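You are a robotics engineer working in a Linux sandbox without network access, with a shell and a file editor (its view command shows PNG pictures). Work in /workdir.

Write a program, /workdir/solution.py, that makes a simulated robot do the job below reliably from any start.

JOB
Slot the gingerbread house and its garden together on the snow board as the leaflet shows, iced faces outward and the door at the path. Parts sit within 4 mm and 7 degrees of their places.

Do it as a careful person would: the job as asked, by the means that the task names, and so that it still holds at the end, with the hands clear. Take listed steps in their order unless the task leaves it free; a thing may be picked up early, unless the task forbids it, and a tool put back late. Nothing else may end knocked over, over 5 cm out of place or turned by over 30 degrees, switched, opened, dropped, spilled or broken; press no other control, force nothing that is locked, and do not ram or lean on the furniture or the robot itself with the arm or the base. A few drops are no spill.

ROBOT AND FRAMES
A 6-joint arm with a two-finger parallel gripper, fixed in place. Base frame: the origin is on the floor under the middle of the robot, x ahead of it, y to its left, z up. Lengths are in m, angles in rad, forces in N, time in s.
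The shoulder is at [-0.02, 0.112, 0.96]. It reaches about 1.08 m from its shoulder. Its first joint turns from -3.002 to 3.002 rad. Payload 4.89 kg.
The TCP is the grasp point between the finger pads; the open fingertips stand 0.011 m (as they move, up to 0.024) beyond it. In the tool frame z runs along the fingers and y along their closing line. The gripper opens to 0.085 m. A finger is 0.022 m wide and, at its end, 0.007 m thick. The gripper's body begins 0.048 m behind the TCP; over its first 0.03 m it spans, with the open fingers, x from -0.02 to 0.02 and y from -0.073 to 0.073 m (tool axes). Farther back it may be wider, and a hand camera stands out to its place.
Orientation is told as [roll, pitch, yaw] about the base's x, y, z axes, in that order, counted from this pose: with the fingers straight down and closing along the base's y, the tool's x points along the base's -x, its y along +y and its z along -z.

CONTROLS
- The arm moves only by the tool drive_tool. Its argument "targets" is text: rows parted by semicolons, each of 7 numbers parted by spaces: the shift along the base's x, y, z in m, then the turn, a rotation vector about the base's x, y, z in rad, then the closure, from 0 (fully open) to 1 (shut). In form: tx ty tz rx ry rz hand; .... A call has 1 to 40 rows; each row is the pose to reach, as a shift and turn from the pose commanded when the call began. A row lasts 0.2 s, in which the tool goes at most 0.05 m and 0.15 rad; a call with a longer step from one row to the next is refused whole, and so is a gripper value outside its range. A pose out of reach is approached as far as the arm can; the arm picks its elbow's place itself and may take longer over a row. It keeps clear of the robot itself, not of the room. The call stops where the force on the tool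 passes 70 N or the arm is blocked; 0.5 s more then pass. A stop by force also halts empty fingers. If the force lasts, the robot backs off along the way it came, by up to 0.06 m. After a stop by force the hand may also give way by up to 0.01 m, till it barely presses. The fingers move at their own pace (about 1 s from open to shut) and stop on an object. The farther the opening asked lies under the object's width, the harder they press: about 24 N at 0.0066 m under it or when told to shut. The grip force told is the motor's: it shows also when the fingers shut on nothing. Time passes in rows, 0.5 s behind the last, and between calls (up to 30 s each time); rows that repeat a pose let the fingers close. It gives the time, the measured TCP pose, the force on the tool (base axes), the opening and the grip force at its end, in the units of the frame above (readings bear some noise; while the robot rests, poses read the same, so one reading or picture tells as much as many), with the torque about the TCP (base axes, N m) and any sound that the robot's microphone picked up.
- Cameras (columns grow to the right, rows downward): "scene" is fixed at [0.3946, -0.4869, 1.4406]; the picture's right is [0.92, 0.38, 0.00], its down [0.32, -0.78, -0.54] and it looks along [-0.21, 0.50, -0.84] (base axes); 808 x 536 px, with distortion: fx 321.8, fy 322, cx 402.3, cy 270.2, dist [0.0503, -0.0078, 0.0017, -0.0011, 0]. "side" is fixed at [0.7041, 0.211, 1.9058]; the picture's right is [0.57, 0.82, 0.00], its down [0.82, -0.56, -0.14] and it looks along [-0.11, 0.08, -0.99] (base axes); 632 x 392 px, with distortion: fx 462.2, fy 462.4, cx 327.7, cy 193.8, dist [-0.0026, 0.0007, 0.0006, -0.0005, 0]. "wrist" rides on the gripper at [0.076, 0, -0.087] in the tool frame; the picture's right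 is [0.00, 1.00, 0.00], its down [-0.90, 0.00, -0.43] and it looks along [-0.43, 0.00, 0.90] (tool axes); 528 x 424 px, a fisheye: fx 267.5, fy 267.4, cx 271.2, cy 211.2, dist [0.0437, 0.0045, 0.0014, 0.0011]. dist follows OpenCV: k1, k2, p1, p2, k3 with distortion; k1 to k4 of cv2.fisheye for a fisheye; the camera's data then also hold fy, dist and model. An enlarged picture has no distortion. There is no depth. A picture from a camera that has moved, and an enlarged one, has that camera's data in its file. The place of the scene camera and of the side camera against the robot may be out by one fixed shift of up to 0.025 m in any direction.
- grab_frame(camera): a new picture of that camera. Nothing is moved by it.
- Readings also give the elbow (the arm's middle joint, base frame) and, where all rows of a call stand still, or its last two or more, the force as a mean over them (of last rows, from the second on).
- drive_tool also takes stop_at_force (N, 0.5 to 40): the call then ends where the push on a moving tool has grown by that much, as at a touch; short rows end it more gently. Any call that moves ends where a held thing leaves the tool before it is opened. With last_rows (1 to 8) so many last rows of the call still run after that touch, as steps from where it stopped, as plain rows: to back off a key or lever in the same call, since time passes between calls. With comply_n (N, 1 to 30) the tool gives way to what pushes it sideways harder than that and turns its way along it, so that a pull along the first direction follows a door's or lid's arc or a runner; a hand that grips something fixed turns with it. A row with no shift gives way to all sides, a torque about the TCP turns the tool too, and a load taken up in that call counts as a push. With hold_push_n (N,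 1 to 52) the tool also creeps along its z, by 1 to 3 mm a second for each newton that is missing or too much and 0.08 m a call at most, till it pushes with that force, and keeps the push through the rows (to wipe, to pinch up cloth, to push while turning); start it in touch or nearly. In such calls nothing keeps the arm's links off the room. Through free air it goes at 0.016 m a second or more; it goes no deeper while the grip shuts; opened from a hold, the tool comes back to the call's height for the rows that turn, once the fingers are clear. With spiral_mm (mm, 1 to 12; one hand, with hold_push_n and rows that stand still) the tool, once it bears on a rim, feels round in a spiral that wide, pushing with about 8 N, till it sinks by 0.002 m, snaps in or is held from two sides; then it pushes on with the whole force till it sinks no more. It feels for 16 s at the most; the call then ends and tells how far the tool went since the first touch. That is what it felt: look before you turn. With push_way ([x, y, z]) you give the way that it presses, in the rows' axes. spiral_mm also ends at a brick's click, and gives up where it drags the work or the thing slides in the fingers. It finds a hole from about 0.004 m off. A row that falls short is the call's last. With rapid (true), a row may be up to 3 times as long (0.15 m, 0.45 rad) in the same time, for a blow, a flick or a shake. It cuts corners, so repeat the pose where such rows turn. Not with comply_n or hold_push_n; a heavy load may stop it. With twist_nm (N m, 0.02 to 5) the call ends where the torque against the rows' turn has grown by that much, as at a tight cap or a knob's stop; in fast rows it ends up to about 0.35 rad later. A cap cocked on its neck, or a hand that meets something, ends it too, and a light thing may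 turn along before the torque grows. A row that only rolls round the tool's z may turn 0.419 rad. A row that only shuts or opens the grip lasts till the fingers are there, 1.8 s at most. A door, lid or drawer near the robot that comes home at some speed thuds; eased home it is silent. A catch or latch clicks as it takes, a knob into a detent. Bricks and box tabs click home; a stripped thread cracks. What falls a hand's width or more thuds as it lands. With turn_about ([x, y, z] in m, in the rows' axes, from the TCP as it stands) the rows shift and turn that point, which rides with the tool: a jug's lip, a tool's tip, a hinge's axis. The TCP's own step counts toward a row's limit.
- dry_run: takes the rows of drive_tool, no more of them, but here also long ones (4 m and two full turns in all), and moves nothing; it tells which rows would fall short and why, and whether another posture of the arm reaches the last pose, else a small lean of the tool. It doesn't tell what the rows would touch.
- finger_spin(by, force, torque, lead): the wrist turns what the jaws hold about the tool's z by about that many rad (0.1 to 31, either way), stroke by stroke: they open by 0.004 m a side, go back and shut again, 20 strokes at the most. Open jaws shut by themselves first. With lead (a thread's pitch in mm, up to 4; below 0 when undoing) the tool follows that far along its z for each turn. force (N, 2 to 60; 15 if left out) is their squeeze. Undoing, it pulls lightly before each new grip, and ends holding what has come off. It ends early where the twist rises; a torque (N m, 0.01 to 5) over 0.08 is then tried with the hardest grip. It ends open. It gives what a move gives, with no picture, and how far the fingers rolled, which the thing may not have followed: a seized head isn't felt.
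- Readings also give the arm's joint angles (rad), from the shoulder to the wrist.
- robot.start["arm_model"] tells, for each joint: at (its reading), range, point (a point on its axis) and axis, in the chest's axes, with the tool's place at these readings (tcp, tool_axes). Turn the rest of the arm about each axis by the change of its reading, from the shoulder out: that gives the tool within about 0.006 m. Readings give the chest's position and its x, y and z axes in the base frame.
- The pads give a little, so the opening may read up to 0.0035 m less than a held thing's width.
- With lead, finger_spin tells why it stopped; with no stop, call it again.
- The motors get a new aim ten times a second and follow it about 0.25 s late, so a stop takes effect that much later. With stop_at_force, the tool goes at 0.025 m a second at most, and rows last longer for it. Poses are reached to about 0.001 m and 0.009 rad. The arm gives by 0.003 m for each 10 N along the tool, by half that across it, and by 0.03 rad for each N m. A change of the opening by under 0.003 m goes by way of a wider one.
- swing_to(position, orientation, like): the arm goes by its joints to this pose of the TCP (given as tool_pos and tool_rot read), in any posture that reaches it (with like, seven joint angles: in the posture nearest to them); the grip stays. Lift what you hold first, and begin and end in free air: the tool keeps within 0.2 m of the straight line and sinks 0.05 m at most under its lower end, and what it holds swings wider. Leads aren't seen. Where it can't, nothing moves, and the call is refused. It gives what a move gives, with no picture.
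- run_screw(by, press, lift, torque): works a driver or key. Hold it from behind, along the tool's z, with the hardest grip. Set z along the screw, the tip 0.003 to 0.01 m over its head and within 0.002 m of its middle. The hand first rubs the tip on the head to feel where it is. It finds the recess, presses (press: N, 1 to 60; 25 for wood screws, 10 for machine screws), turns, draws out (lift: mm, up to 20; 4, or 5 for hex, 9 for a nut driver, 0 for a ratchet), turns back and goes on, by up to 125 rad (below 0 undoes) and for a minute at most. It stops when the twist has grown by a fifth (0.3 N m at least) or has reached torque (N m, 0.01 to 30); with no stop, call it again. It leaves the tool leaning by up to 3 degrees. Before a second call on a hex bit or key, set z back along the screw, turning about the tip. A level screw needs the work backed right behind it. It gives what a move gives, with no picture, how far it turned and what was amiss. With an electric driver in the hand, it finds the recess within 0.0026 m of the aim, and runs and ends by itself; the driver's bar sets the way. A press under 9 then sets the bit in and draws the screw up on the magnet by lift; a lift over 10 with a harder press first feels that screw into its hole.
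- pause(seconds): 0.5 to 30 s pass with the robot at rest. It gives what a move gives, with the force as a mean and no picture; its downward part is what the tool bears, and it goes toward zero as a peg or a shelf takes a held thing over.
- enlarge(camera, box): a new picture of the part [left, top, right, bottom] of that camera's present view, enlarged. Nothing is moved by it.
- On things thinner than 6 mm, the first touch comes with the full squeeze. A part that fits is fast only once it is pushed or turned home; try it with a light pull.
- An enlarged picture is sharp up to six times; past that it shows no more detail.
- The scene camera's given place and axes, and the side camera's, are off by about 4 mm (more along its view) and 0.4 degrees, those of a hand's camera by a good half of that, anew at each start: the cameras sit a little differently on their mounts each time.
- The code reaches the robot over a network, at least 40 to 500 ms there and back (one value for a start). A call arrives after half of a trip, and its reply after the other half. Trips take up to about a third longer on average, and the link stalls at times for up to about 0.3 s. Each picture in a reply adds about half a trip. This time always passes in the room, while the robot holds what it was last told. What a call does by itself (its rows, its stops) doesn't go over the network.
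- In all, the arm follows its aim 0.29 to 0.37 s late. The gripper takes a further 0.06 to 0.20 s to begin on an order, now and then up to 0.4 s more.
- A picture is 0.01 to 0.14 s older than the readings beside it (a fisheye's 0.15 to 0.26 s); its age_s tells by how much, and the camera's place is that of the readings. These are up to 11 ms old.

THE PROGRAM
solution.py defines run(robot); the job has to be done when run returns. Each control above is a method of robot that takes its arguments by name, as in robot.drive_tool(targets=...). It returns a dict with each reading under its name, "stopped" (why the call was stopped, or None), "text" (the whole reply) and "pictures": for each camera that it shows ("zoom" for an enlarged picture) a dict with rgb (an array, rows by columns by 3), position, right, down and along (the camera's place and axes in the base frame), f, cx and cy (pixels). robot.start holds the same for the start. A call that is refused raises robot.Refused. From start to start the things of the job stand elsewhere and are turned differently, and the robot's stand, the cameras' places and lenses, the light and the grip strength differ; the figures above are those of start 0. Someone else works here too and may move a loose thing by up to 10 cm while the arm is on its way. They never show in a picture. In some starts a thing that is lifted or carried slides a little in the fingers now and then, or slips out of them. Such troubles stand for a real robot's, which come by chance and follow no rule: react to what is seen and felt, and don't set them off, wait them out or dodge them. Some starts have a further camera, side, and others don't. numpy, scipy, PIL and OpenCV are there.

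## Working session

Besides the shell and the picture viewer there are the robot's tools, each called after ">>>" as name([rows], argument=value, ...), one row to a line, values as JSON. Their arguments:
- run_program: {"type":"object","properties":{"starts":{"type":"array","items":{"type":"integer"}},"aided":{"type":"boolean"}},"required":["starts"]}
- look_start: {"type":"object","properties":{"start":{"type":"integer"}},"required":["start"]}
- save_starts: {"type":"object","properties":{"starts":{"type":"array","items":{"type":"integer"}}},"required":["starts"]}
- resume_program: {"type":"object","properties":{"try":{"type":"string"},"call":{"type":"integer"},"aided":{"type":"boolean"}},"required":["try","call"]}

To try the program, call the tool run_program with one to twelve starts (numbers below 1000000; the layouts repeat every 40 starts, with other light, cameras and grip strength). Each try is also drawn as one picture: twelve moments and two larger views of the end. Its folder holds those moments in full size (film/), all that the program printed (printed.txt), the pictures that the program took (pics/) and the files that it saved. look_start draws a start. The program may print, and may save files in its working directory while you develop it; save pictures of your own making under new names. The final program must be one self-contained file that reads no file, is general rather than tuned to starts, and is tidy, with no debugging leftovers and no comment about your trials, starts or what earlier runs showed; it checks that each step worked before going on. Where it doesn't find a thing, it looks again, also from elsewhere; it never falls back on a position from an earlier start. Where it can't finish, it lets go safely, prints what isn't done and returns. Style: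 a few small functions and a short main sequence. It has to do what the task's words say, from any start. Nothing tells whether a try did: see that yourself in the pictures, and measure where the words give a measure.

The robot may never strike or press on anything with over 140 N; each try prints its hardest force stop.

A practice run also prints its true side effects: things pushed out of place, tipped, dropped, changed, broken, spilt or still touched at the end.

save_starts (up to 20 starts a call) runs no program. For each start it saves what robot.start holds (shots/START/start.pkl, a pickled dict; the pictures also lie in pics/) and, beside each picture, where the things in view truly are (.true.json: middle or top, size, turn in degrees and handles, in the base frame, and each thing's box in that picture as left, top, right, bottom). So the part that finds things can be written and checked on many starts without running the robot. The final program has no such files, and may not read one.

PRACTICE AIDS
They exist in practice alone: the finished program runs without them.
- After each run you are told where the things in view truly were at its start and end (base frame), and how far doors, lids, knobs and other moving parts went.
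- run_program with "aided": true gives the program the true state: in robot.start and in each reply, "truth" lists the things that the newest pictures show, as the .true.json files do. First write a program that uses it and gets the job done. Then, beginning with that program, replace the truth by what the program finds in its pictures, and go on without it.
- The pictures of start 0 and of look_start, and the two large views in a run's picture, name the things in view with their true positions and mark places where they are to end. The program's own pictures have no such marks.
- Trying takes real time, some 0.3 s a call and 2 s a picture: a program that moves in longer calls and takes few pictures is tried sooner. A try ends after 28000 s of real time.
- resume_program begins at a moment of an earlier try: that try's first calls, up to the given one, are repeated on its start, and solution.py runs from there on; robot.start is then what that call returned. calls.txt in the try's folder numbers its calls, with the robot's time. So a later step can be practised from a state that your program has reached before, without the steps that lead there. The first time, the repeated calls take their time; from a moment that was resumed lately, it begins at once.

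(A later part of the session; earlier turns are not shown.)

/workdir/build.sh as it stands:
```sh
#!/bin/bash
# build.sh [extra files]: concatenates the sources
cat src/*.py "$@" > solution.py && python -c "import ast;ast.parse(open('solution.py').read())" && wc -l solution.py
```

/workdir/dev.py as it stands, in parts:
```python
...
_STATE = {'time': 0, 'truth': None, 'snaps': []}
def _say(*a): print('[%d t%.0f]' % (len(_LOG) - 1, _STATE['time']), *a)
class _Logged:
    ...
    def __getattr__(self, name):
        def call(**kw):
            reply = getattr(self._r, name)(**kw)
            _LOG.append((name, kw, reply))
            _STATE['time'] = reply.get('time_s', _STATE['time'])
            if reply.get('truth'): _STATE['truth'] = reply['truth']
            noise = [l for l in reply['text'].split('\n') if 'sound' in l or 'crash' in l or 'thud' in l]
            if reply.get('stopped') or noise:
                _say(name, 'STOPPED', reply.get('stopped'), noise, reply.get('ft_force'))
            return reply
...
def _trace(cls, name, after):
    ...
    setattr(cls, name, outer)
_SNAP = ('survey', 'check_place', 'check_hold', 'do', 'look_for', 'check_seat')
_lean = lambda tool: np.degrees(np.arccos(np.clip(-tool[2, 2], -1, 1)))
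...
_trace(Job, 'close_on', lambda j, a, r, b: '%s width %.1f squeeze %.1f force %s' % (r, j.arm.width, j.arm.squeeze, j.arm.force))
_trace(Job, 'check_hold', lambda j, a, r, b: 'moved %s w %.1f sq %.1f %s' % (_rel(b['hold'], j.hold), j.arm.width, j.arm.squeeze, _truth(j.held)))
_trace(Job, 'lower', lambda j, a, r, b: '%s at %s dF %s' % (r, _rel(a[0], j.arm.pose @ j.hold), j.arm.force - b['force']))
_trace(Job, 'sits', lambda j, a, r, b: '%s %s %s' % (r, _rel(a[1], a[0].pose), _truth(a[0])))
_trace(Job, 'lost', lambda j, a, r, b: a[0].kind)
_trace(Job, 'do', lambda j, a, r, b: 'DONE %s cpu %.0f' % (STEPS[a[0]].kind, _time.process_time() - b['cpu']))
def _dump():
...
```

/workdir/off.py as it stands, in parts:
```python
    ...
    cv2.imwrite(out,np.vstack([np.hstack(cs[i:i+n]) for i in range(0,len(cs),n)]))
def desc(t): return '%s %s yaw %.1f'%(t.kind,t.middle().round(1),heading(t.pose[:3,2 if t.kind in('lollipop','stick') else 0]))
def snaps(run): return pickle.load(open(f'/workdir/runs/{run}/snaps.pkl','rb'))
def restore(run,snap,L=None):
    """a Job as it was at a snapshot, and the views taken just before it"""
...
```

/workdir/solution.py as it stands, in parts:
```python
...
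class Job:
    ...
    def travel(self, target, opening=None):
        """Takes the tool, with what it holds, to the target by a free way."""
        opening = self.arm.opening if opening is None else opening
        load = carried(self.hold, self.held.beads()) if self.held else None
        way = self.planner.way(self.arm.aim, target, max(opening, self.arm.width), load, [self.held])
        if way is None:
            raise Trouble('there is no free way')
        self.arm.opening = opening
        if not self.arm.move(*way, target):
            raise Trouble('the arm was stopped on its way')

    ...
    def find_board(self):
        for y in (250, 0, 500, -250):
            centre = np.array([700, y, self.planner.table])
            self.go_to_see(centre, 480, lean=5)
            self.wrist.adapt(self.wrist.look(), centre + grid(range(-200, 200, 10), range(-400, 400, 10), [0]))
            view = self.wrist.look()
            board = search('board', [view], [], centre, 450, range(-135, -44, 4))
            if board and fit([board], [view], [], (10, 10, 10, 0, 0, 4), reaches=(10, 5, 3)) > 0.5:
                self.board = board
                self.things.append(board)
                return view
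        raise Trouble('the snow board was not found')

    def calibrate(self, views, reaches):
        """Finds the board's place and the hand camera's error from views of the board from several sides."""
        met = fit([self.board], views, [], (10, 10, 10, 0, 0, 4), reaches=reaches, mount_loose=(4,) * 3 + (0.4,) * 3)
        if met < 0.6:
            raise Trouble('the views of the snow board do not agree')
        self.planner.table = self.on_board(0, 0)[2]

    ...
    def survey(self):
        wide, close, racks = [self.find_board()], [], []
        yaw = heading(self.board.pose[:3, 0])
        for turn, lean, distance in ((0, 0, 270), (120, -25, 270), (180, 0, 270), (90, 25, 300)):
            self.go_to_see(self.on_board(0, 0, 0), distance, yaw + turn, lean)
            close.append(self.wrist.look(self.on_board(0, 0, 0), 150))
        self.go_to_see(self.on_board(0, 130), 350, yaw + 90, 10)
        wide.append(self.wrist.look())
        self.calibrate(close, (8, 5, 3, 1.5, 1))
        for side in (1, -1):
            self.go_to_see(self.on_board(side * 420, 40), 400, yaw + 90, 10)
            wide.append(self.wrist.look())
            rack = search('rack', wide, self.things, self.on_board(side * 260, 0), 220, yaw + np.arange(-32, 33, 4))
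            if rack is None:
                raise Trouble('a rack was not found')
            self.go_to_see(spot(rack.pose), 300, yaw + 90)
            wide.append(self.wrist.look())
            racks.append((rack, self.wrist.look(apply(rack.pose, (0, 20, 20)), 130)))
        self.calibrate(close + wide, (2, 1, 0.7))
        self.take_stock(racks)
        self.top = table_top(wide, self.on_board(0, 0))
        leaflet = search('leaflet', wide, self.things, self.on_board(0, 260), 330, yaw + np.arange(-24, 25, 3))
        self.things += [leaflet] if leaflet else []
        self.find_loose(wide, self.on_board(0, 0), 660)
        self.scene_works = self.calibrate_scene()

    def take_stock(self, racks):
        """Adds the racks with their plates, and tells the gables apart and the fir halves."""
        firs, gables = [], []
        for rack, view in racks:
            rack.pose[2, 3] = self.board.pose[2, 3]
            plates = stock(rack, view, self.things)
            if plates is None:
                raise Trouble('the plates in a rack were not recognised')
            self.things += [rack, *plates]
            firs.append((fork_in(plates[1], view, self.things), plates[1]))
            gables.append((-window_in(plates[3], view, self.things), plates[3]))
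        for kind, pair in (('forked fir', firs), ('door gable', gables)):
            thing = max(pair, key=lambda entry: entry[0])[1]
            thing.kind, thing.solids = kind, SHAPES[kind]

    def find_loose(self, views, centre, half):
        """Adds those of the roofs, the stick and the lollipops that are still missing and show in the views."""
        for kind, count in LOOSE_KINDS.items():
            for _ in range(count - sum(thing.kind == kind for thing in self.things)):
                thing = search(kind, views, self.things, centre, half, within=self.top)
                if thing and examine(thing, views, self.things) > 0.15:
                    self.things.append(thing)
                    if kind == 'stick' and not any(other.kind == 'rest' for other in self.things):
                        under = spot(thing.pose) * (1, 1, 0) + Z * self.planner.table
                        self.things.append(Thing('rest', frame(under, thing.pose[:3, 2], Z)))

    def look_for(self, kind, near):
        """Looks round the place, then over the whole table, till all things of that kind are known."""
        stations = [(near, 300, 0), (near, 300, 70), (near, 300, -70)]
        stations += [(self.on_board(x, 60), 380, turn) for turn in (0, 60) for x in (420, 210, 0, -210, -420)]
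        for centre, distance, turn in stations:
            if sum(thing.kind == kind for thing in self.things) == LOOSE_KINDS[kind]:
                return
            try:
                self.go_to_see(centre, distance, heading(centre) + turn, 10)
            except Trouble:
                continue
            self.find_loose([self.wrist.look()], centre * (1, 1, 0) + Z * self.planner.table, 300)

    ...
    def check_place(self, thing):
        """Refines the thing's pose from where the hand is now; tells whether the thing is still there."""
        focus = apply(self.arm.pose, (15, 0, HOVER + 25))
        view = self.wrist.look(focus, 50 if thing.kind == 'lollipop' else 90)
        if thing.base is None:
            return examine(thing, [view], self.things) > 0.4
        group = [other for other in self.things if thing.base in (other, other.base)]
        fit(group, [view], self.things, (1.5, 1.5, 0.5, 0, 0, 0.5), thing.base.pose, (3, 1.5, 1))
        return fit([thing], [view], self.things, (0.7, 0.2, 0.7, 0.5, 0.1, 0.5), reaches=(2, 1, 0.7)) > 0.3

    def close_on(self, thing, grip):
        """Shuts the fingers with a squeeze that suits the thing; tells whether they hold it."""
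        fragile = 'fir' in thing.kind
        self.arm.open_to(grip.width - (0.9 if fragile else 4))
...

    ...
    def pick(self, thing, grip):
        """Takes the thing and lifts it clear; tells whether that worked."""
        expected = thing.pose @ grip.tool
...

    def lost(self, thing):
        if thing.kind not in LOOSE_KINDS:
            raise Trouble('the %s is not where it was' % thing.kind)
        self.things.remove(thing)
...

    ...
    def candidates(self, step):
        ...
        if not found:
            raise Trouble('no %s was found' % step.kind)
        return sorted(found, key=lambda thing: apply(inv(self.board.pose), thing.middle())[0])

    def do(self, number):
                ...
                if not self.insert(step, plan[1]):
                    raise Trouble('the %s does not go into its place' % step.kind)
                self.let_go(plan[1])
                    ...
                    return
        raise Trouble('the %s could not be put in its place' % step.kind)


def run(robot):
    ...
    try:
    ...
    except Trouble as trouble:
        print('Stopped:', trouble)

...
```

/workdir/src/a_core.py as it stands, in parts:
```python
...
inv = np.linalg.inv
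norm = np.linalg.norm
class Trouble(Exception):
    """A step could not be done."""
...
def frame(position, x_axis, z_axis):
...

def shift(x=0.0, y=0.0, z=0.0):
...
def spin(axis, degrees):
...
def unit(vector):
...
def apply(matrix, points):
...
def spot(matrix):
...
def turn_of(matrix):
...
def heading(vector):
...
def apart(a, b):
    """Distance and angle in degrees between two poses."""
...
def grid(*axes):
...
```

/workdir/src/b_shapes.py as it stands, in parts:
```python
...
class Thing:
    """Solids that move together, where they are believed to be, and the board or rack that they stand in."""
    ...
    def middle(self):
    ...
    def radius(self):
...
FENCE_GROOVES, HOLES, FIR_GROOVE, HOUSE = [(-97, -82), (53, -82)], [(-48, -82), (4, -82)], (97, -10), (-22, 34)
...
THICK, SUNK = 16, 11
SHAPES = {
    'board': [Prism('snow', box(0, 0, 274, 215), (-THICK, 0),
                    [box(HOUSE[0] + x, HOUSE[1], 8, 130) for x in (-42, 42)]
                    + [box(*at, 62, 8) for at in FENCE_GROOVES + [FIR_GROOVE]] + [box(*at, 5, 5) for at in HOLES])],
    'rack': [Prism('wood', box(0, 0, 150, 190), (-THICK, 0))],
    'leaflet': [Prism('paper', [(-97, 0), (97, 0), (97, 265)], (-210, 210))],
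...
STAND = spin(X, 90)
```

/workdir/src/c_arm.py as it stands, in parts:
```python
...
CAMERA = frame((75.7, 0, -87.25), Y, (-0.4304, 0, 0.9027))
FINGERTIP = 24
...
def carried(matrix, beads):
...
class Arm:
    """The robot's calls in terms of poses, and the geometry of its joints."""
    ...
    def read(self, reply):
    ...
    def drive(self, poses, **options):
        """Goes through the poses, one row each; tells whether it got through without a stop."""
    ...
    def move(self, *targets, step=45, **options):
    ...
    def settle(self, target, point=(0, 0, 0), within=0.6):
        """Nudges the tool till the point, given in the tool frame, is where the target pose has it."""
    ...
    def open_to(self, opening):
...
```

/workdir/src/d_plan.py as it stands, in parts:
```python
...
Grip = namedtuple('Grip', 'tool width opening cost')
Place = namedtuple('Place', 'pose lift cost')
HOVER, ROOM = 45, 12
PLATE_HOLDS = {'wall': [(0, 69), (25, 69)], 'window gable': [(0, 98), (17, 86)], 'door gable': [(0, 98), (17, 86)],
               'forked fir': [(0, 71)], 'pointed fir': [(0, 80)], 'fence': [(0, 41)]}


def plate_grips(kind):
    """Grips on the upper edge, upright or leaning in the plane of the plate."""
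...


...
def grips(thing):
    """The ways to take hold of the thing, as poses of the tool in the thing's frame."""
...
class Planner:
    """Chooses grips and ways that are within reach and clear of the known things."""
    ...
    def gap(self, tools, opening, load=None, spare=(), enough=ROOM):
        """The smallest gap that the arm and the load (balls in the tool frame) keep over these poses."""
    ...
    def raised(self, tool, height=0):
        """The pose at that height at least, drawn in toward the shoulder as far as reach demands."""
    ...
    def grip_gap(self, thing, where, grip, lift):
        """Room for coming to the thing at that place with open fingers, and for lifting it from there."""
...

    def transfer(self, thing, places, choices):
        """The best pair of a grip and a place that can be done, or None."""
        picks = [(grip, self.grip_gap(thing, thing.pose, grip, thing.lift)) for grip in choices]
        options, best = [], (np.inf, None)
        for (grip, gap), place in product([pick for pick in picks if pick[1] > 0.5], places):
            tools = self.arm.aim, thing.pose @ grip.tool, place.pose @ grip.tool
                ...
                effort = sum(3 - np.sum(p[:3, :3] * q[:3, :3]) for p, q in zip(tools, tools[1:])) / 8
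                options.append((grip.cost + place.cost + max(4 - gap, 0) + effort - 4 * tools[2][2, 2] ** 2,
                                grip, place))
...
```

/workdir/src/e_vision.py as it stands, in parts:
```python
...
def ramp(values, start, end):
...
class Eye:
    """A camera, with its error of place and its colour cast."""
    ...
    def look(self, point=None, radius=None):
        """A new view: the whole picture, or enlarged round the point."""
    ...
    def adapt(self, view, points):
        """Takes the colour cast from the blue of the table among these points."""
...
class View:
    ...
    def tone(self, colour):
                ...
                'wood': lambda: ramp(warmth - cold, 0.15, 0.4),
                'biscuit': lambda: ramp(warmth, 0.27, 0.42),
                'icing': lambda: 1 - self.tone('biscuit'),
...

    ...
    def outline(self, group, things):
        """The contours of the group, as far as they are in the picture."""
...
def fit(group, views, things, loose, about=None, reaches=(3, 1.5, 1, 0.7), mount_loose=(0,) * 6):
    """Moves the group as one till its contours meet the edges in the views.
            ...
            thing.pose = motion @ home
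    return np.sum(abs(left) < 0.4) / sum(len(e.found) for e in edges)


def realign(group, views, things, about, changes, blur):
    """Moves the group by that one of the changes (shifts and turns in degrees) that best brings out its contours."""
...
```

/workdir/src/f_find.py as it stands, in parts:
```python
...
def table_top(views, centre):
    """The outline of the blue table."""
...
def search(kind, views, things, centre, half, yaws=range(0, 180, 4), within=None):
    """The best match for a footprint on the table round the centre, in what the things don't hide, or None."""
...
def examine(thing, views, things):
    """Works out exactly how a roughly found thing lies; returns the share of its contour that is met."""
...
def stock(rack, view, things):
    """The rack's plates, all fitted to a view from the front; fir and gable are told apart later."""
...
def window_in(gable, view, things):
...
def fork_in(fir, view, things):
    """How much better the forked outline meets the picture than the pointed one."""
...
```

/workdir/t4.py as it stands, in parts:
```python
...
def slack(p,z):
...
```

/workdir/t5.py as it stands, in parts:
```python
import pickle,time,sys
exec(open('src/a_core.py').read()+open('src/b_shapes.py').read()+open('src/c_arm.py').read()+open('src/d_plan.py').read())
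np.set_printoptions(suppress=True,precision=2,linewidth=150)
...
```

View /workdir/tmp_n.png

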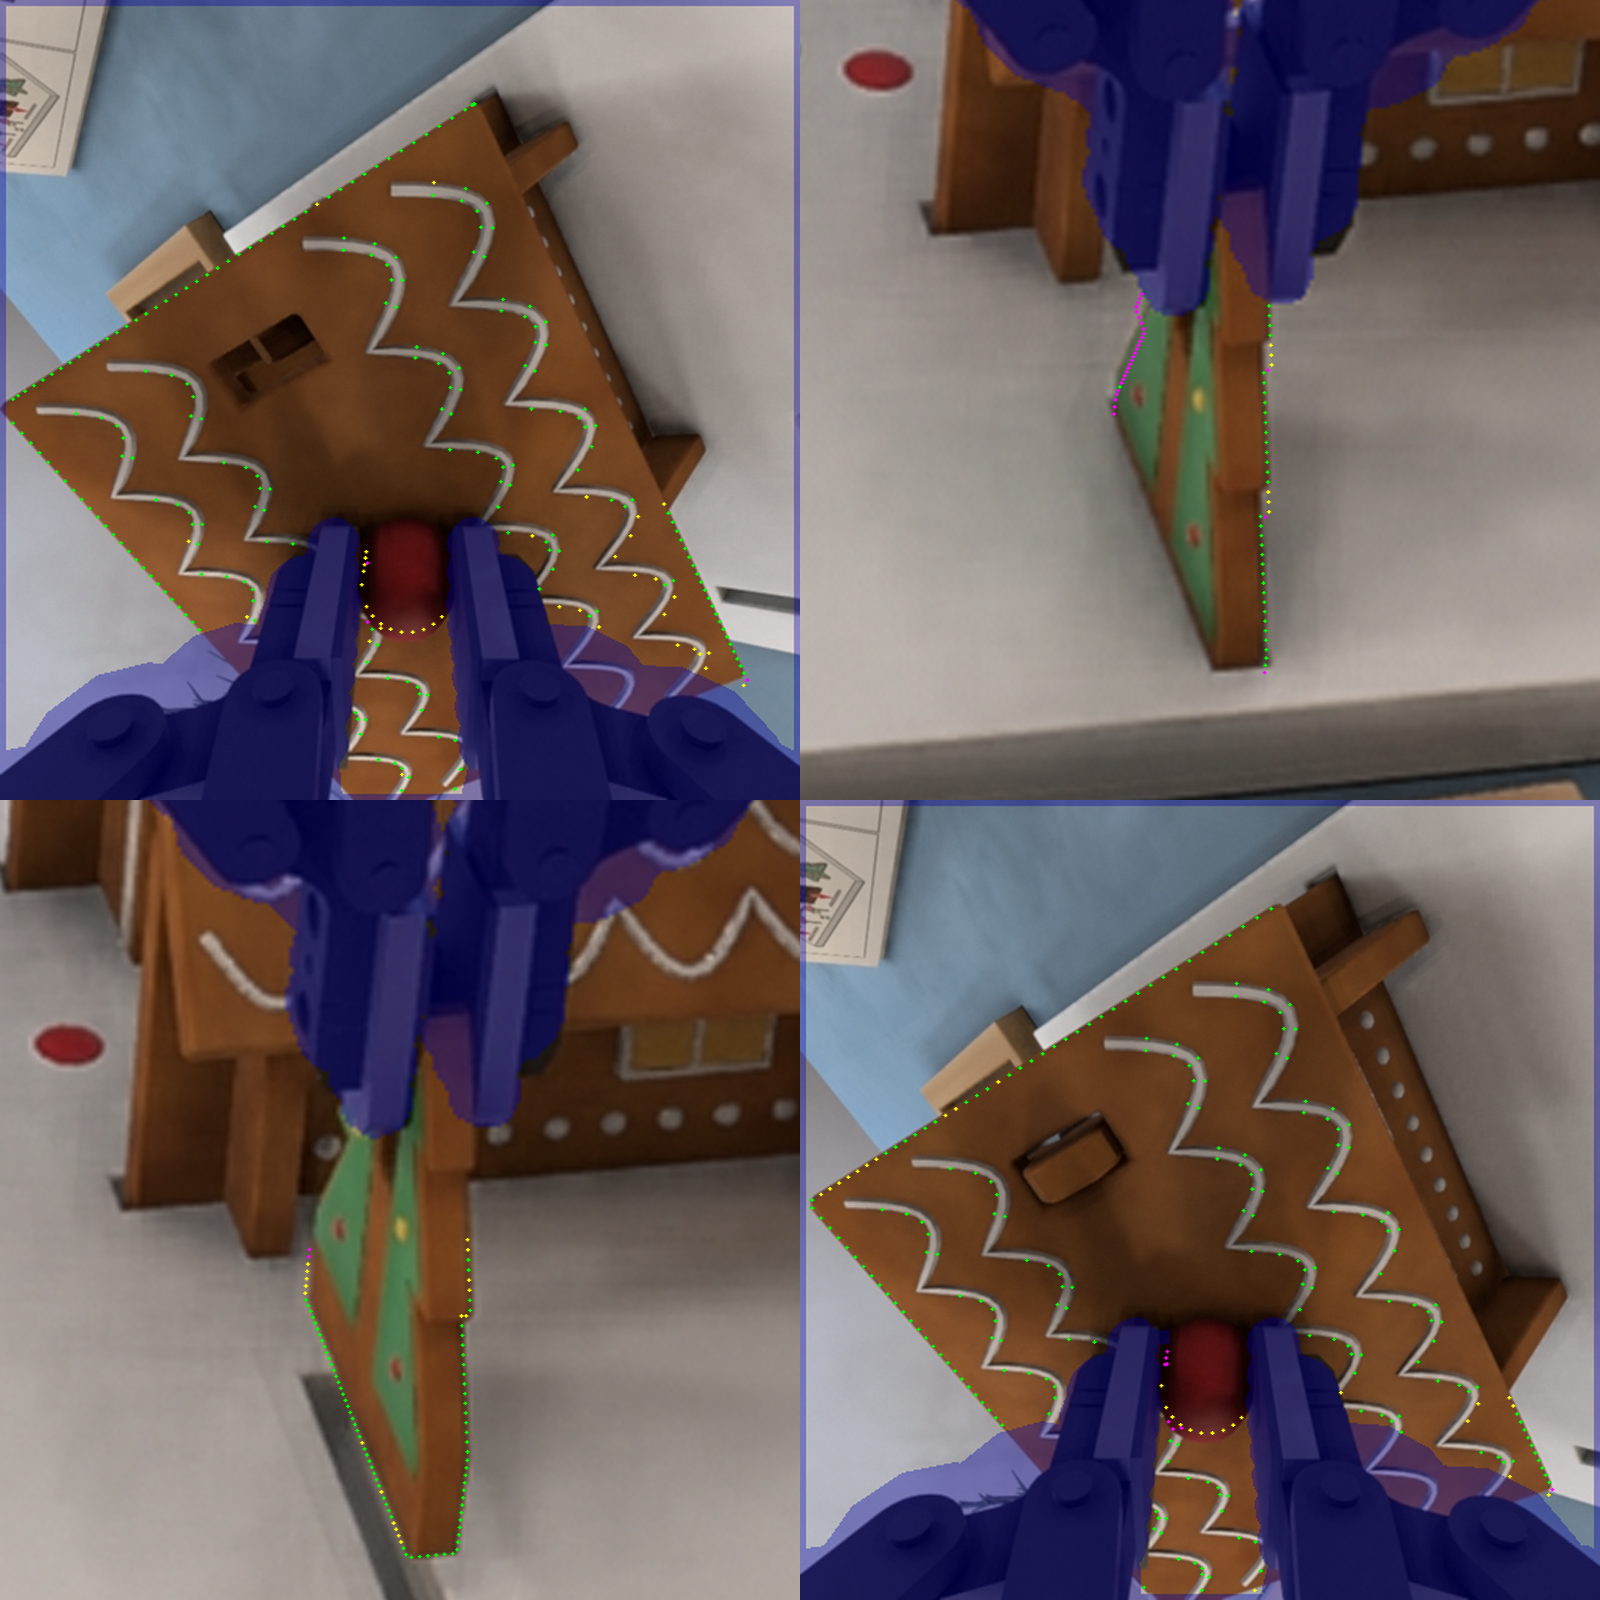

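```bash
cd /workdir; python - <<'E'
p='src/e_vision.py'; s=open(p).read()
s=s.replace("""'biscuit': lambda: ramp(warmth, 0.27, 0.42),""","""'biscuit': lambda: ramp(warmth, 0.27, 0.42) + ramp(warmth, -0.1, -0.25) * ramp(cold, -0.1, -0.25),""")
s=s.replace("return np.sum(abs(left) < 0.4) / sum(len(e.found) for e in edges)","return np.sum(abs(left) < 0.4) / (10 + sum(len(e.found) for e in edges))")
s+='''

def follow(group, views, things, about, loose, changes, blur=1.2):
    """Fits the group where it is believed to be, or where a search among the changes finds a clearly better match."""
    believed = [thing.pose for thing in group]
    met = fit(group, views, things, loose, about)
    if met < 0.9:
        rivals = [Thing(thing.kind, where) for thing, where in zip(group, believed)]
        others = [thing for thing in things if thing not in group]
        realign(rivals, views, others, about, changes, blur)
        better = fit(rivals, views, others, np.multiply(loose, 4 * blur), about, (2.5 * blur, 3, 1.5, 1, 0.7))
        if better > met + 0.05:
            met = better
            for thing, rival in zip(group, rivals):
                thing.pose = rival.pose
    return met


def promise(thing, eye, things, beads, weigh):
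    """How much of the thing's contour the eye would see past the balls, each point weighed by its direction."""
    total = 0
    for _, points, outward in thing.outline(eye, things):
        sight, centres = unit(points - eye), beads[:, :3] - eye
        depth = sight @ centres.T
        hidden = ((norm(centres, axis=1) ** 2 - depth ** 2 < beads[:, 3] ** 2) & (depth > 0)
                  & (depth < norm(points - eye, axis=1)[:, None]))
        total += np.sum(weigh(outward) * ~hidden.any(1))
    return total
'''
open(p,'w').write(s)

p='src/d_plan.py'; s=open(p).read()
s=s.replace("Place = namedtuple('Place', 'pose lift cost')\n","")
s=s.replace('''def plate_grips(kind):''','''class Seat(namedtuple('Seat', 'base local rim clear slack')):
    """A place for a thing on its base: it comes in from the height clear, and is guided from the height rim on."""

    @property
    def pose(self):
        return self.base.pose @ self.local

    @property
    def up(self):
        return self.pose[:3, 2] if 0.5 < self.local[2, 2] < 0.9 else Z

    @property
    def lift(self):
        return self.up * (self.clear + 14)


def plate_grips(kind):''')
s=s.replace("def transfer(self, thing, places, choices):","def transfer(self, thing, seats, choices):").replace('a grip and a place that can be done','a grip and a seat that can be done')
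a=s.index("        for (grip, gap), place in product"); 
s=s[:a]+s[a:].replace("place.cost + ","").replace("places","seats").replace("place","seat")
open(p,'w').write(s)
E
cat > src/g_job.py <<'E'

# ---------------------------------------------------------------- the job

HOME = shift(*HOUSE)
GROOVE, SLOT, TAB, HOLE, LAID = (11, 11, (1.2, 0.7)), (32, 66, (1.5, 1.5)), (11.5, 11.5, (1.5, 1.2)), \
    (11, 11, (1.3, 1.3)), (0, 4, (1, 1))
STEPS = (
    [('wall', HOME @ spin(Z, side) @ shift(0, -42, -SUNK) @ STAND, GROOVE) for side in (-90, 90)]
    + [(kind, HOME @ spin(Z, side) @ shift(0, -47.2) @ STAND, SLOT)
       for kind, side in (('window gable', 180), ('door gable', 0))]
    + [('roof', HOME @ spin(Z, side) @ shift(z=112) @ spin(Y, 45) @ shift(48.4), TAB) for side in (180, 0)]
    + [('stick', HOME @ shift(z=118.8) @ STAND, LAID),
       ('forked fir', shift(*FIR_GROOVE, -SUNK) @ STAND, GROOVE),
       ('pointed fir', shift(*FIR_GROOVE) @ spin(Z, 90) @ STAND, SLOT)]
    + [('lollipop', shift(*at, 46 - SUNK), HOLE) for at in HOLES]
    + [('fence', shift(*at, -SUNK) @ STAND, GROOVE) for at in FENCE_GROOVES])
TURNABLE = {'stick': [spin(Y, 180)], 'forked fir': [spin(Y, 180)], 'pointed fir': [spin(Y, 180)],
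            'lollipop': [spin(Z, angle) for angle in range(15, 360, 15)]}
LOOSE_KINDS = {'roof': 2, 'stick': 1, 'lollipop': 2}
TRIES = [(0, 0), (0, 0), (0, 1), (0, -1), (1, 0), (-1, 0), (0, 0), (1, 1), (-1, -1), (-1, 1), (1, -1), (0, 2), (0, -2)]
SLIPS = grid(range(-12, 13, 2), [0], range(-10, 15, 2), [0], range(-27, 28, 3), [0])
SHOVES = grid(range(-108, 109, 6), range(-108, 109, 6), [0], [0], [0], range(-15, 16, 5))


class Dropped(Exception):
    """The held thing has left the fingers."""


class Job:
    def __init__(self, robot):
        self.arm = Arm(robot)
        self.wrist, self.scene = Eye(self.arm, 'wrist'), Eye(self.arm, 'scene')
        self.planner = Planner(self.arm, 740)
        self.things = self.planner.things
        self.board = self.top = self.held = self.hold = self.grip = None
        self.done, self.scene_works = {}, False

    # ------------------------------------------------------------ moving

    def load(self):
        return carried(self.hold, self.held.beads()) if self.held else None

    def travel(self, target, opening=None):
        """Takes the tool, with what it holds, to the target by a free way."""
        opening = self.arm.opening if opening is None else opening
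        way = self.planner.way(self.arm.aim, target, max(opening, self.arm.width), self.load(), [self.held])
        if way is None:
            raise Trouble('there is no free way')
        self.arm.opening = opening
        arrived = self.arm.move(*way, target)
        self.check_grip()
        if not arrived:
            raise Trouble('the arm was stopped on its way')

    def viewpoint(self, point, distance, yaw, lean):
        tool = spin(Z, yaw) @ spin(Y, 180 + lean)
        camera = tool @ CAMERA
        return self.planner.raised(pose(point - distance * camera[:3, 2] - spot(camera)) @ tool)

    def go_to_see(self, point, distance, yaw=0, lean=0):
        self.travel(self.viewpoint(point, distance, yaw, lean), 85)

    def on_board(self, x, y, z=-THICK):
        return apply(self.board.pose, (x, y, z))

    def others(self, thing):
        return [other for other in self.things if other is not thing]

    # ------------------------------------------------------------ finding the things

    def find_board(self):
        for y in (250, 0, 500, -250):
            centre = np.array([700, y, self.planner.table])
            self.go_to_see(centre, 480, lean=5)
            self.wrist.adapt(self.wrist.look(), centre + grid(range(-200, 200, 10), range(-400, 400, 10), [0]))
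            view = self.wrist.look()
            board = search('board', [view], [], centre, 450, range(-135, -44, 4))
            if board and fit([board], [view], [], (10, 10, 10, 0, 0, 4), reaches=(10, 5, 3)) > 0.5:
                self.board = board
                self.things.append(board)
                return view
        raise Trouble('the snow board was not found')

    def calibrate(self, views, reaches):
        """Finds the board's place and the hand camera's error from views of the board from several sides."""
        met = fit([self.board], views, [], (10, 10, 10, 0, 0, 4), reaches=reaches, mount_loose=(4,) * 3 + (0.4,) * 3)
        if met < 0.6:
            raise Trouble('the views of the snow board do not agree')
        self.planner.table = self.on_board(0, 0)[2]

    def calibrate_scene(self, views):
        """Finds the error of the fixed camera from where it shows board and racks; tells whether that worked."""
        seen = search('board', views, [], self.on_board(0, 0), 260, [heading(self.board.pose[:3, 0])])
        if seen is None:
            return False
        self.scene.mount = inv(views[0].told) @ pose(spot(self.board.pose) - spot(seen.pose)) @ views[0].told
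        fixed = [thing for thing in self.things if thing.kind in ('board', 'rack') or thing.base]
        return [fit(group, views, self.things, (0,) * 6, reaches=reaches, mount_loose=(15,) * 3 + (0.4,) * 3)
                for group, reaches in (([self.board], (8, 5, 3)), (fixed, (3, 1.5, 1, 0.7)))][-1] > 0.4

    def survey(self):
        wide, close, fixed, racks = [self.find_board()], [], [], []
        yaw = heading(self.board.pose[:3, 0])
        for turn, lean, distance in ((0, 0, 270), (120, -25, 270), (180, 0, 270), (90, 25, 300)):
            self.go_to_see(self.on_board(0, 0, 0), distance, yaw + turn, lean)
            close.append(self.wrist.look(self.on_board(0, 0, 0), 150))
        self.go_to_see(self.on_board(0, 130), 350, yaw + 90, 10)
        wide.append(self.wrist.look())
        self.calibrate(close, (8, 5, 3, 1.5, 1))
        self.scene.adapt(self.scene.whole, self.on_board(0, 0) + grid(range(-120, 300, 6), range(-400, 400, 6), [0]))
        for side in (1, -1):
            self.go_to_see(self.on_board(side * 420, 40), 400, yaw + 90, 10)
            wide.append(self.wrist.look())
            fixed += [self.scene.look(self.on_board(x, 0), 170) for x in (0, -side * 230)]
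            rack = search('rack', wide, self.things, self.on_board(side * 260, 0), 220, yaw + np.arange(-32, 33, 4))
            if rack is None:
                raise Trouble('a rack was not found')
            self.go_to_see(spot(rack.pose), 300, yaw + 90)
            wide.append(self.wrist.look())
            racks.append((rack, self.wrist.look(apply(rack.pose, (0, 20, 20)), 130)))
        self.calibrate(close + wide, (2, 1, 0.7))
        self.take_stock(racks)
        self.top = table_top(wide, self.on_board(0, 0))
        leaflet = search('leaflet', wide, self.things, self.on_board(0, 260), 330, yaw + np.arange(-24, 25, 3))
        self.things += [leaflet] if leaflet else []
        self.find_loose(wide, self.on_board(0, 0), 660)
        self.scene_works = self.calibrate_scene(fixed)

    def take_stock(self, racks):
        """Adds the racks with their plates, and tells the gables apart and the fir halves."""
        firs, gables = [], []
        for rack, view in racks:
            rack.pose[2, 3] = self.board.pose[2, 3]
            plates = stock(rack, view, self.things)
            if plates is None:
                raise Trouble('the plates in a rack were not recognised')
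            self.things += [rack, *plates]
            firs.append((fork_in(plates[1], view, self.things), plates[1]))
            gables.append((-window_in(plates[3], view, self.things), plates[3]))
        for kind, pair in (('forked fir', firs), ('door gable', gables)):
            thing = max(pair, key=lambda entry: entry[0])[1]
            thing.kind, thing.solids = kind, SHAPES[kind]

    def find_loose(self, views, centre, half):
        """Adds those of the roofs, the stick and the lollipops that are still missing and show in the views."""
        for kind, count in LOOSE_KINDS.items():
            for _ in range(count - sum(thing.kind == kind for thing in self.things)):
                thing = search(kind, views, self.things, centre, half, within=self.top)
                if thing and examine(thing, views, self.things) > 0.15:
                    self.things.append(thing)
                    if kind == 'stick' and not any(other.kind == 'rest' for other in self.things):
                        under = spot(thing.pose) * (1, 1, 0) + Z * self.planner.table
                        self.things.append(Thing('rest', frame(under, thing.pose[:3, 2], Z)))

    def look_for(self, kind, near):
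        """Looks round the place, then over the whole table, till all things of that kind are known."""
        stations = [(near, 300, 0), (near, 300, 70), (near, 300, -70)]
        stations += [(self.on_board(x, 60), 380, turn) for turn in (0, 60) for x in (420, 210, 0, -210, -420)]
        for centre, distance, turn in stations:
            if sum(thing.kind == kind for thing in self.things) == LOOSE_KINDS[kind]:
                return
            try:
                self.go_to_see(centre, distance, heading(centre) + turn, 10)
            except Trouble:
                continue
            self.find_loose([self.wrist.look()], centre * (1, 1, 0) + Z * self.planner.table, 300)

    def track(self, base, view):
        """Keeps up with the board or a rack, and with what stands in it."""
        group = [thing for thing in self.things if base in (thing, thing.base)]
        before = base.pose
        fit([base], [view], self.things, (0.5, 0.5, 0, 0, 0, 0.2))
        for thing in group:
            thing.pose = thing.pose if thing is base else base.pose @ inv(before) @ thing.pose

    def inspect(self, thing):
        """Looks at the thing from where most of it shows, and fits it; returns the share of its contour met."""
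        options = [self.viewpoint(thing.middle(), 230, yaw, lean) for yaw in range(0, 360, 45) for lean in (0, -20)]
        options = [tool for tool in options if self.planner.gap([tool], 85) >= ROOM]
        values = [promise(thing, spot(tool @ CAMERA), self.things, self.arm.beads(tool)[:0], lambda way: 1)
                  * (0.3 + abs(unit(spot(tool @ CAMERA) - thing.middle()) @ thing.pose[:3, 2]))
                  * (1 - apart(tool, self.arm.aim)[1] / 500) for tool in options]
        self.travel(options[np.argmax(values)], 85)
        view = self.wrist.look(thing.middle(), thing.radius() + 40)
        about = pose(thing.middle()) @ pose(turn=turn_of(thing.pose))
        return follow([thing], [view], self.things, about, (1, 1, 1, 1, 1, 1),
                      grid(range(-8, 9, 2), range(-8, 9, 2), (-3, 0, 3), (-6, 0, 6), [0], range(-15, 16, 3)))

    # ------------------------------------------------------------ choosing

    def seats(self, step):
        kind, goal, joint = step
        return [Seat(self.board, goal @ turn, *joint) for turn in [np.eye(4)] + TURNABLE.get(kind, [])]

    def direct(self, thing, step):
        """A grip that serves from where the thing is to its seat in the step, with that seat; or None."""
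        choices = grips(thing)
        if thing.kind == 'lollipop':
            choices = [grip._replace(cost=grip.cost + 3 * abs(grip.tool[2, 1]))
                       for grip in choices if grip.tool[2, 0] < -0.4]
        return self.planner.transfer(thing, self.seats(step), choices)

    def detour(self, thing, step):
        """A grip and a free place on the table from where the thing can go on to its seat; or None."""
        height, resting = (9, spin(Y, 81)) if thing.kind == 'lollipop' else (0, np.eye(4))
        spots = sorted(grid(range(-480, 481, 40), range(-168, 200, 40)), key=lambda at: norm(at - (0, -168)))
        spots = [at for at in spots if self.top.distance(self.on_board(*at)[None])[0] < -35]
        useful = []
        for at, yaw in product(spots, (-90, 90, 0, 180, -45, -135)):
            seat = Seat(self.board, shift(*at, height - THICK) @ spin(Z, yaw) @ resting, *LAID)
            beads = carried(seat.pose, thing.beads())
            if len(useful) > 30 or min(other.gap(beads, 10) for other in self.others(thing)) < 10:
                continue
            useful.append(seat)
            plan = self.planner.transfer(thing, [seat], grips(thing))
            where, thing.pose = thing.pose, seat.pose
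            onward = plan and self.direct(thing, step)
            thing.pose = where
            if onward:
                return plan
        return None

    def showing_pose(self, seat):
        """A pose near the seat in which the cameras see well how the held thing has moved between the pads."""
        thing, hover = self.held, pose(seat.lift) @ seat.pose
        spots = [spot(hover) + 70 * Z] + [self.on_board(*at, 70) for at in ((0, -50), (90, 0), (-90, 0), (0, -150))]
        poses = [hover] + [pose(at) @ spin(Z, turn) @ pose(turn=turn_of(hover))
                           for turn in (0, 45, -45, 90, -90) for at in spots]
        tools, values = [where @ inv(self.hold) for where in poses], []
        for where, tool in zip(poses, tools):
            free = where is hover or self.planner.gap([tool], self.arm.width, self.load(), [thing]) >= ROOM
            eyes = [spot(tool @ CAMERA)] + [spot(self.scene.whole.camera())] * self.scene_works
            values.append(free and sum(
                promise(Thing(thing.kind, where), eye, self.others(thing), self.arm.beads(tool)[index == 0:][:None if index else 0],
                        lambda way: 1 - (way @ tool[:3, 1]) ** 2) for index, eye in enumerate(eyes)))
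        return next(tool for tool, value in zip(tools, values) if value >= 0.7 * max(values))

    # ------------------------------------------------------------ handling

    def check_place(self, thing):
        """Refines the thing's pose from where the hand is now; tells whether the thing is still there."""
        view = self.wrist.look(apply(self.arm.pose, (15, 0, HOVER + 25)), 50 if thing.kind == 'lollipop' else 90)
        if thing.base is None:
            return examine(thing, [view], self.things) > 0.4
        self.track(thing.base, view)
        return fit([thing], [view], self.things, (0.5, 0.1, 0.5, 0.3, 0.1, 0.3)) > 0.3

    def close_on(self, thing, grip):
        """Shuts the fingers with a squeeze that suits the thing; tells whether they hold it."""
        fragile = 'fir' in thing.kind
        self.arm.open_to(grip.width - (0.9 if fragile else 5))
        for _ in range(3):
            if fragile and self.arm.squeeze < 2:
                self.arm.open_to(self.arm.opening - 0.35)
        return self.holds(grip)

    def holds(self, grip):
        return self.arm.squeeze > 0.7 and -2.5 < self.arm.width - grip.width < 2.5

    def check_grip(self):
        if self.held and not self.holds(self.grip):
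            raise Dropped

    def pick(self, thing, grip):
        """Takes the thing and lifts it clear; tells whether that worked."""
        expected = thing.pose @ grip.tool
        self.travel(expected @ shift(z=-HOVER), grip.opening)
        if not self.check_place(thing):
            self.lost(thing)
            return False
        tool = thing.pose @ grip.tool
        if thing.kind == 'lollipop':
            tool = pose(spot(thing.pose) - apply(expected, spot(inv(grip.tool)))) @ expected
        if apart(tool, expected)[0] > 5 or apart(thing.pose @ grip.tool, expected)[1] > 8:
            return False
        self.arm.move(tool @ shift(z=-FINGERTIP), step=15)
        self.arm.settle(tool @ shift(z=-FINGERTIP), within=1)
        if self.arm.move(tool, step=5, stop_at_force=8):
            self.arm.settle(tool, within=0.9)
            if self.close_on(thing, grip):
                miss = inv(self.arm.pose) @ tool
                self.hold = pose(spot(miss) * (1, 0, 1), turn_of(miss) * Y) @ inv(tool) @ thing.pose
                self.held, self.grip, thing.base = thing, grip, None
                self.arm.move(pose(thing.lift) @ tool, step=6)
                self.check_grip()
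                return True
        self.arm.open_to(grip.opening)
        self.arm.move(tool @ shift(z=-HOVER), step=10)
        return False

    def lost(self, thing):
        if thing.kind not in LOOSE_KINDS:
            raise Trouble('the %s is not where it was' % thing.kind)
        self.things.remove(thing)
        self.look_for(thing.kind, thing.middle())

    def check_hold(self, base=None):
        """Measures how the thing sits in the fingers now, and where the base under it is."""
        thing = self.held
        thing.pose = self.arm.pose @ self.hold
        views = [self.wrist.look(apply(self.arm.pose, (20, 0, 50)), 60 if thing.kind == 'lollipop' else 80)]
        views += [self.scene.look(thing.middle(), 100)] if self.scene_works else []
        tool = views[0].tool
        thing.pose = tool @ self.hold
        if base:
            self.track(base, views[0])
        wobble = 0.5 if thing.kind in ('roof', 'lollipop') else 0.1
        met = follow([thing], views, self.things, tool @ shift(z=12), (0.6, 0.15, 0.6, wobble, 0.5, wobble), SLIPS)
        self.hold = inv(tool) @ thing.pose
        return met

    def lower(self, goal, up, heights, force):
        """Lowers the held thing through these heights over its goal; tells whether it met nothing."""
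        before = self.arm.force
        rows = [pose(up * height) @ goal @ inv(self.hold) for height in [*heights, heights[-1], heights[-1]]]
        through = self.arm.drive(rows, stop_at_force=2 * force)
        self.check_grip()
        return through and (self.arm.force - before) @ up < force

    def insert(self, seat, offset):
        """One try to feel the held thing into its seat; tells whether it sits there."""
        thing, up, along = self.held, seat.up, seat.pose[:3, 0]
        force = 1.5 if 'fir' in thing.kind else 2.5
        goal = pose(offset[0] * seat.slack[0] * along + offset[1] * seat.slack[1] * np.cross(up, along)) @ seat.pose
        above = pose(up * (seat.clear + 3)) @ goal @ inv(self.hold)
        entered = self.arm.move(above, step=5, stop_at_force=6)
        if entered:
            self.arm.settle(above, apply(self.hold, (0, 0, -46 * (thing.kind == 'lollipop'))), 0.4)
            heights = [*np.arange(seat.clear + 2, seat.clear - 3, -1), *np.arange(seat.clear - 3, seat.rim + 3, -4),
                       *np.arange(min(seat.rim + 3, seat.clear - 3), max(seat.rim - 4, 0), -1)]
            entered = not seat.rim or self.lower(goal, up, heights, force)
        if entered:
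            self.lower(goal, up, [*np.arange(seat.rim - 4, 3, -3), 3, 2, 1, 0.2], 2 * force)
            self.check_hold()
            if self.sits(thing, seat.pose, 2.8):
                return True
        self.arm.move(pose(seat.lift) @ goal @ inv(self.hold), step=8)
        self.check_grip()
        return False

    def sits(self, thing, goal, within):
        distance, angle = apart(thing.pose, goal)
        if thing.kind in ('lollipop', 'stick'):
            angle = np.degrees(np.arccos(min(abs(thing.pose[:3, 2] @ goal[:3, 2]), 1)))
        return distance < within and angle < 1.6 * within

    def let_go(self, seat):
        thing, self.held = self.held, None
        thing.pose, thing.lift = seat.pose, seat.lift
        thing.base = seat.base if seat.rim or thing.kind == 'stick' else None
        self.arm.open_to(self.grip.opening)
        self.arm.move(self.arm.aim @ shift(z=-HOVER), step=12)

    def put(self, seat):
        """Takes the held thing to the seat, feels it in and lets go; tells whether that worked."""
        for offset in TRIES:
            shown = self.showing_pose(seat)
            self.travel(shown)
            self.check_hold(seat.base)
            hover = pose(seat.lift) @ seat.pose @ inv(self.hold)
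            if self.planner.grip_gap(self.held, seat.pose, self.grip._replace(tool=inv(self.hold)), seat.lift) < -1:
                return False
            if apart(shown, hover)[0] > 15 or apart(shown, hover)[1] > 15:
                self.travel(hover)
                self.check_hold(seat.base)
            if self.insert(seat, offset):
                self.let_go(seat)
                return True
        return False

    def recover(self):
        thing, self.held = self.held, None
        thing.pose = self.arm.pose @ self.hold
        self.arm.move(shift(z=60) @ self.arm.aim, step=10)
        for yaw in (0, 90, -90):
            self.go_to_see(thing.middle() * (1, 1, 0) + Z * 756, 300, yaw, 0)
            self.wrist.look()
        raise Trouble('the %s was dropped' % thing.kind)

    def candidates(self, kind):
        """The unplaced things of that kind, from left to right."""
        if kind in LOOSE_KINDS:
            self.look_for(kind, self.on_board(0, 0))
        found = [thing for thing in self.things if thing.kind == kind and thing not in self.done.values()]
        if not found:
            raise Trouble('no %s was found' % kind)
        return sorted(found, key=lambda thing: apply(inv(self.board.pose), thing.middle())[0])

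    def do(self, number):
        step = STEPS[number]
        for _ in range(8):
            thing = self.candidates(step[0])[0]
            final = self.direct(thing, step)
            plan = final or self.detour(thing, step)
            if plan is None:
                raise Trouble('the %s cannot be taken where it is' % thing.kind)
            try:
                if not self.pick(thing, plan[0]):
                    continue
                if not self.put(plan[1]):
                    raise Trouble('the %s does not go into its place' % thing.kind)
            except Dropped:
                self.recover()
            if final and self.inspect(thing) > 0.4 and self.sits(thing, plan[1].pose, 3.5):
                self.done[number] = thing
                return
        raise Trouble('the %s could not be put in its place' % step[0])


def run(robot):
    job = Job(robot)
    try:
        job.survey()
        for number in range(len(STEPS)):
            job.do(number)
    except Trouble as trouble:
        print('Stopped:', trouble)
E
python - <<'E'
p='/workdir/dev.py'; s=open(p).read()
s=s.replace("STEPS[a[0]].kind","STEPS[a[0]][0]")
s=s.replace("_SNAP = ('survey', 'check_place', 'check_hold', 'do', 'look_for', 'check_seat')","_SNAP = ('survey', 'check_place', 'check_hold', 'do', 'look_for', 'inspect')")
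s=s.replace("""'moved %s w %.1f sq %.1f %s' % (_rel""","""'met %.2f moved %s w %.1f sq %.1f %s' % (r, _rel""")
s=s.replace("_trace(Job, 'lost'","""_trace(Job, 'inspect', lambda j, a, r, b: 'met %.2f' % r)
_trace(Job, 'showing_pose', lambda j, a, r, b: 'from hover %s cpu %.1f' % (np.round(apart(r, pose(a[0].lift) @ a[0].pose @ inv(j.hold))), _time.process_time() - b['cpu']))
_trace(Job, 'lost'""")
s=s.replace("_say(name, 'STOPPED', reply.get('stopped'), noise","_say(name, 'STOPPED', str(reply.get('stopped'))[11:60], noise")
s=s.replace("""        _dump()
""","""        _dump()
""")
s=s.replace("def _say(*a): print('[%d t%.0f]' % (len(_LOG) - 1, _STATE['time']), *a)","""_OUT = open('trace.txt', 'w')
def _say(*a):
    print('[%d t%.0f]' % (len(_LOG) - 1, _STATE['time']), *a, file=_OUT, flush=True)
    if a[0] in ('lost', 'detour') or 'held thing' in str(a): print('[%d]' % (len(_LOG) - 1), *a)""")
open(p,'w').write(s)
E
./build.sh dev.py
cat > t15.py <<'E'
exec(open('off.py').read())
run='012_start1'; L=load(run)
for call in (35,77,123,164,182):
    sn=[s for s in snaps(run) if s['call']==call][-1]; job,V=restore(run,sn,L); job.scene_works=True
    step=[s for s in STEPS if s[0]==job.held.kind][0]; seat=min(job.seats(step),key=lambda s:apart(s.pose,job.held.pose)[1]); t0=time.time()
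    r=job.showing_pose(seat); print(job.held.kind,spot(r),apart(r,pose(seat.lift)@seat.pose@inv(job.hold)),time.time()-t0)
E
python t15.py
```

```text
1410 solution.py
wall [724.28 363.36 850.17] (np.float64(0.0), np.float64(1.6250327952306988e-17)) 0.4781301021575928
window gable [ 772.07  321.95 1014.26] (np.float64(70.00639291447195), np.float64(45.00000000000002)) 0.5274381637573242
roof [540.6  323.02 850.58] (np.float64(200.08959944338875), np.float64(6.9179810953255134e-15)) 0.4527130126953125
stick [723.72 321.47 912.19] (np.float64(0.0), np.float64(1.8553136431963152e-17)) 0.2570981979370117
forked fir [539.6  301.02 906.84] (np.float64(179.8488346882675), np.float64(44.99999999999999)) 0.3591883182525635
```

```bash
cd /workdir; python - <<'E'
p='src/g_job.py'; s=open(p).read()
s=s.replace("self.arm.beads(tool)[index == 0:][:None if index else 0],","self.arm.beads(tool),").replace("for index, eye in enumerate(eyes)","for eye in eyes")
s=s.replace("self.arm.beads(tool)[:0]","self.arm.beads(tool)")
s=s.replace("if value >= 0.7 * max(values))","if value >= min(0.7 * max(values), 130))")
open(p,'w').write(s)
p='src/e_vision.py'; s=open(p).read()
s=s.replace("    total = 0\n    for _, points","    total, beads = 0, beads[norm(beads[:, :3] - eye, axis=1) > 2.2 * beads[:, 3]]\n    for _, points")
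open(p,'w').write(s)
E
python t15.py; ./build.sh dev.py
```

```text
wall [724.28 363.36 850.17] (np.float64(0.0), np.float64(1.6250327952306988e-17)) 0.4744234085083008
window gable [ 772.07  321.95 1014.26] (np.float64(70.00639291447195), np.float64(45.00000000000002)) 0.5419232845306396
roof [724.63 397.2  876.39] (np.float64(0.0), np.float64(7.787516657662959e-16)) 0.48422980308532715
stick [723.72 321.47 912.19] (np.float64(0.0), np.float64(1.8553136431963152e-17)) 0.303757905960083
forked fir [539.6  301.02 906.84] (np.float64(179.8488346882675), np.float64(44.99999999999999)) 0.3087613582611084
1410 solution.py
```

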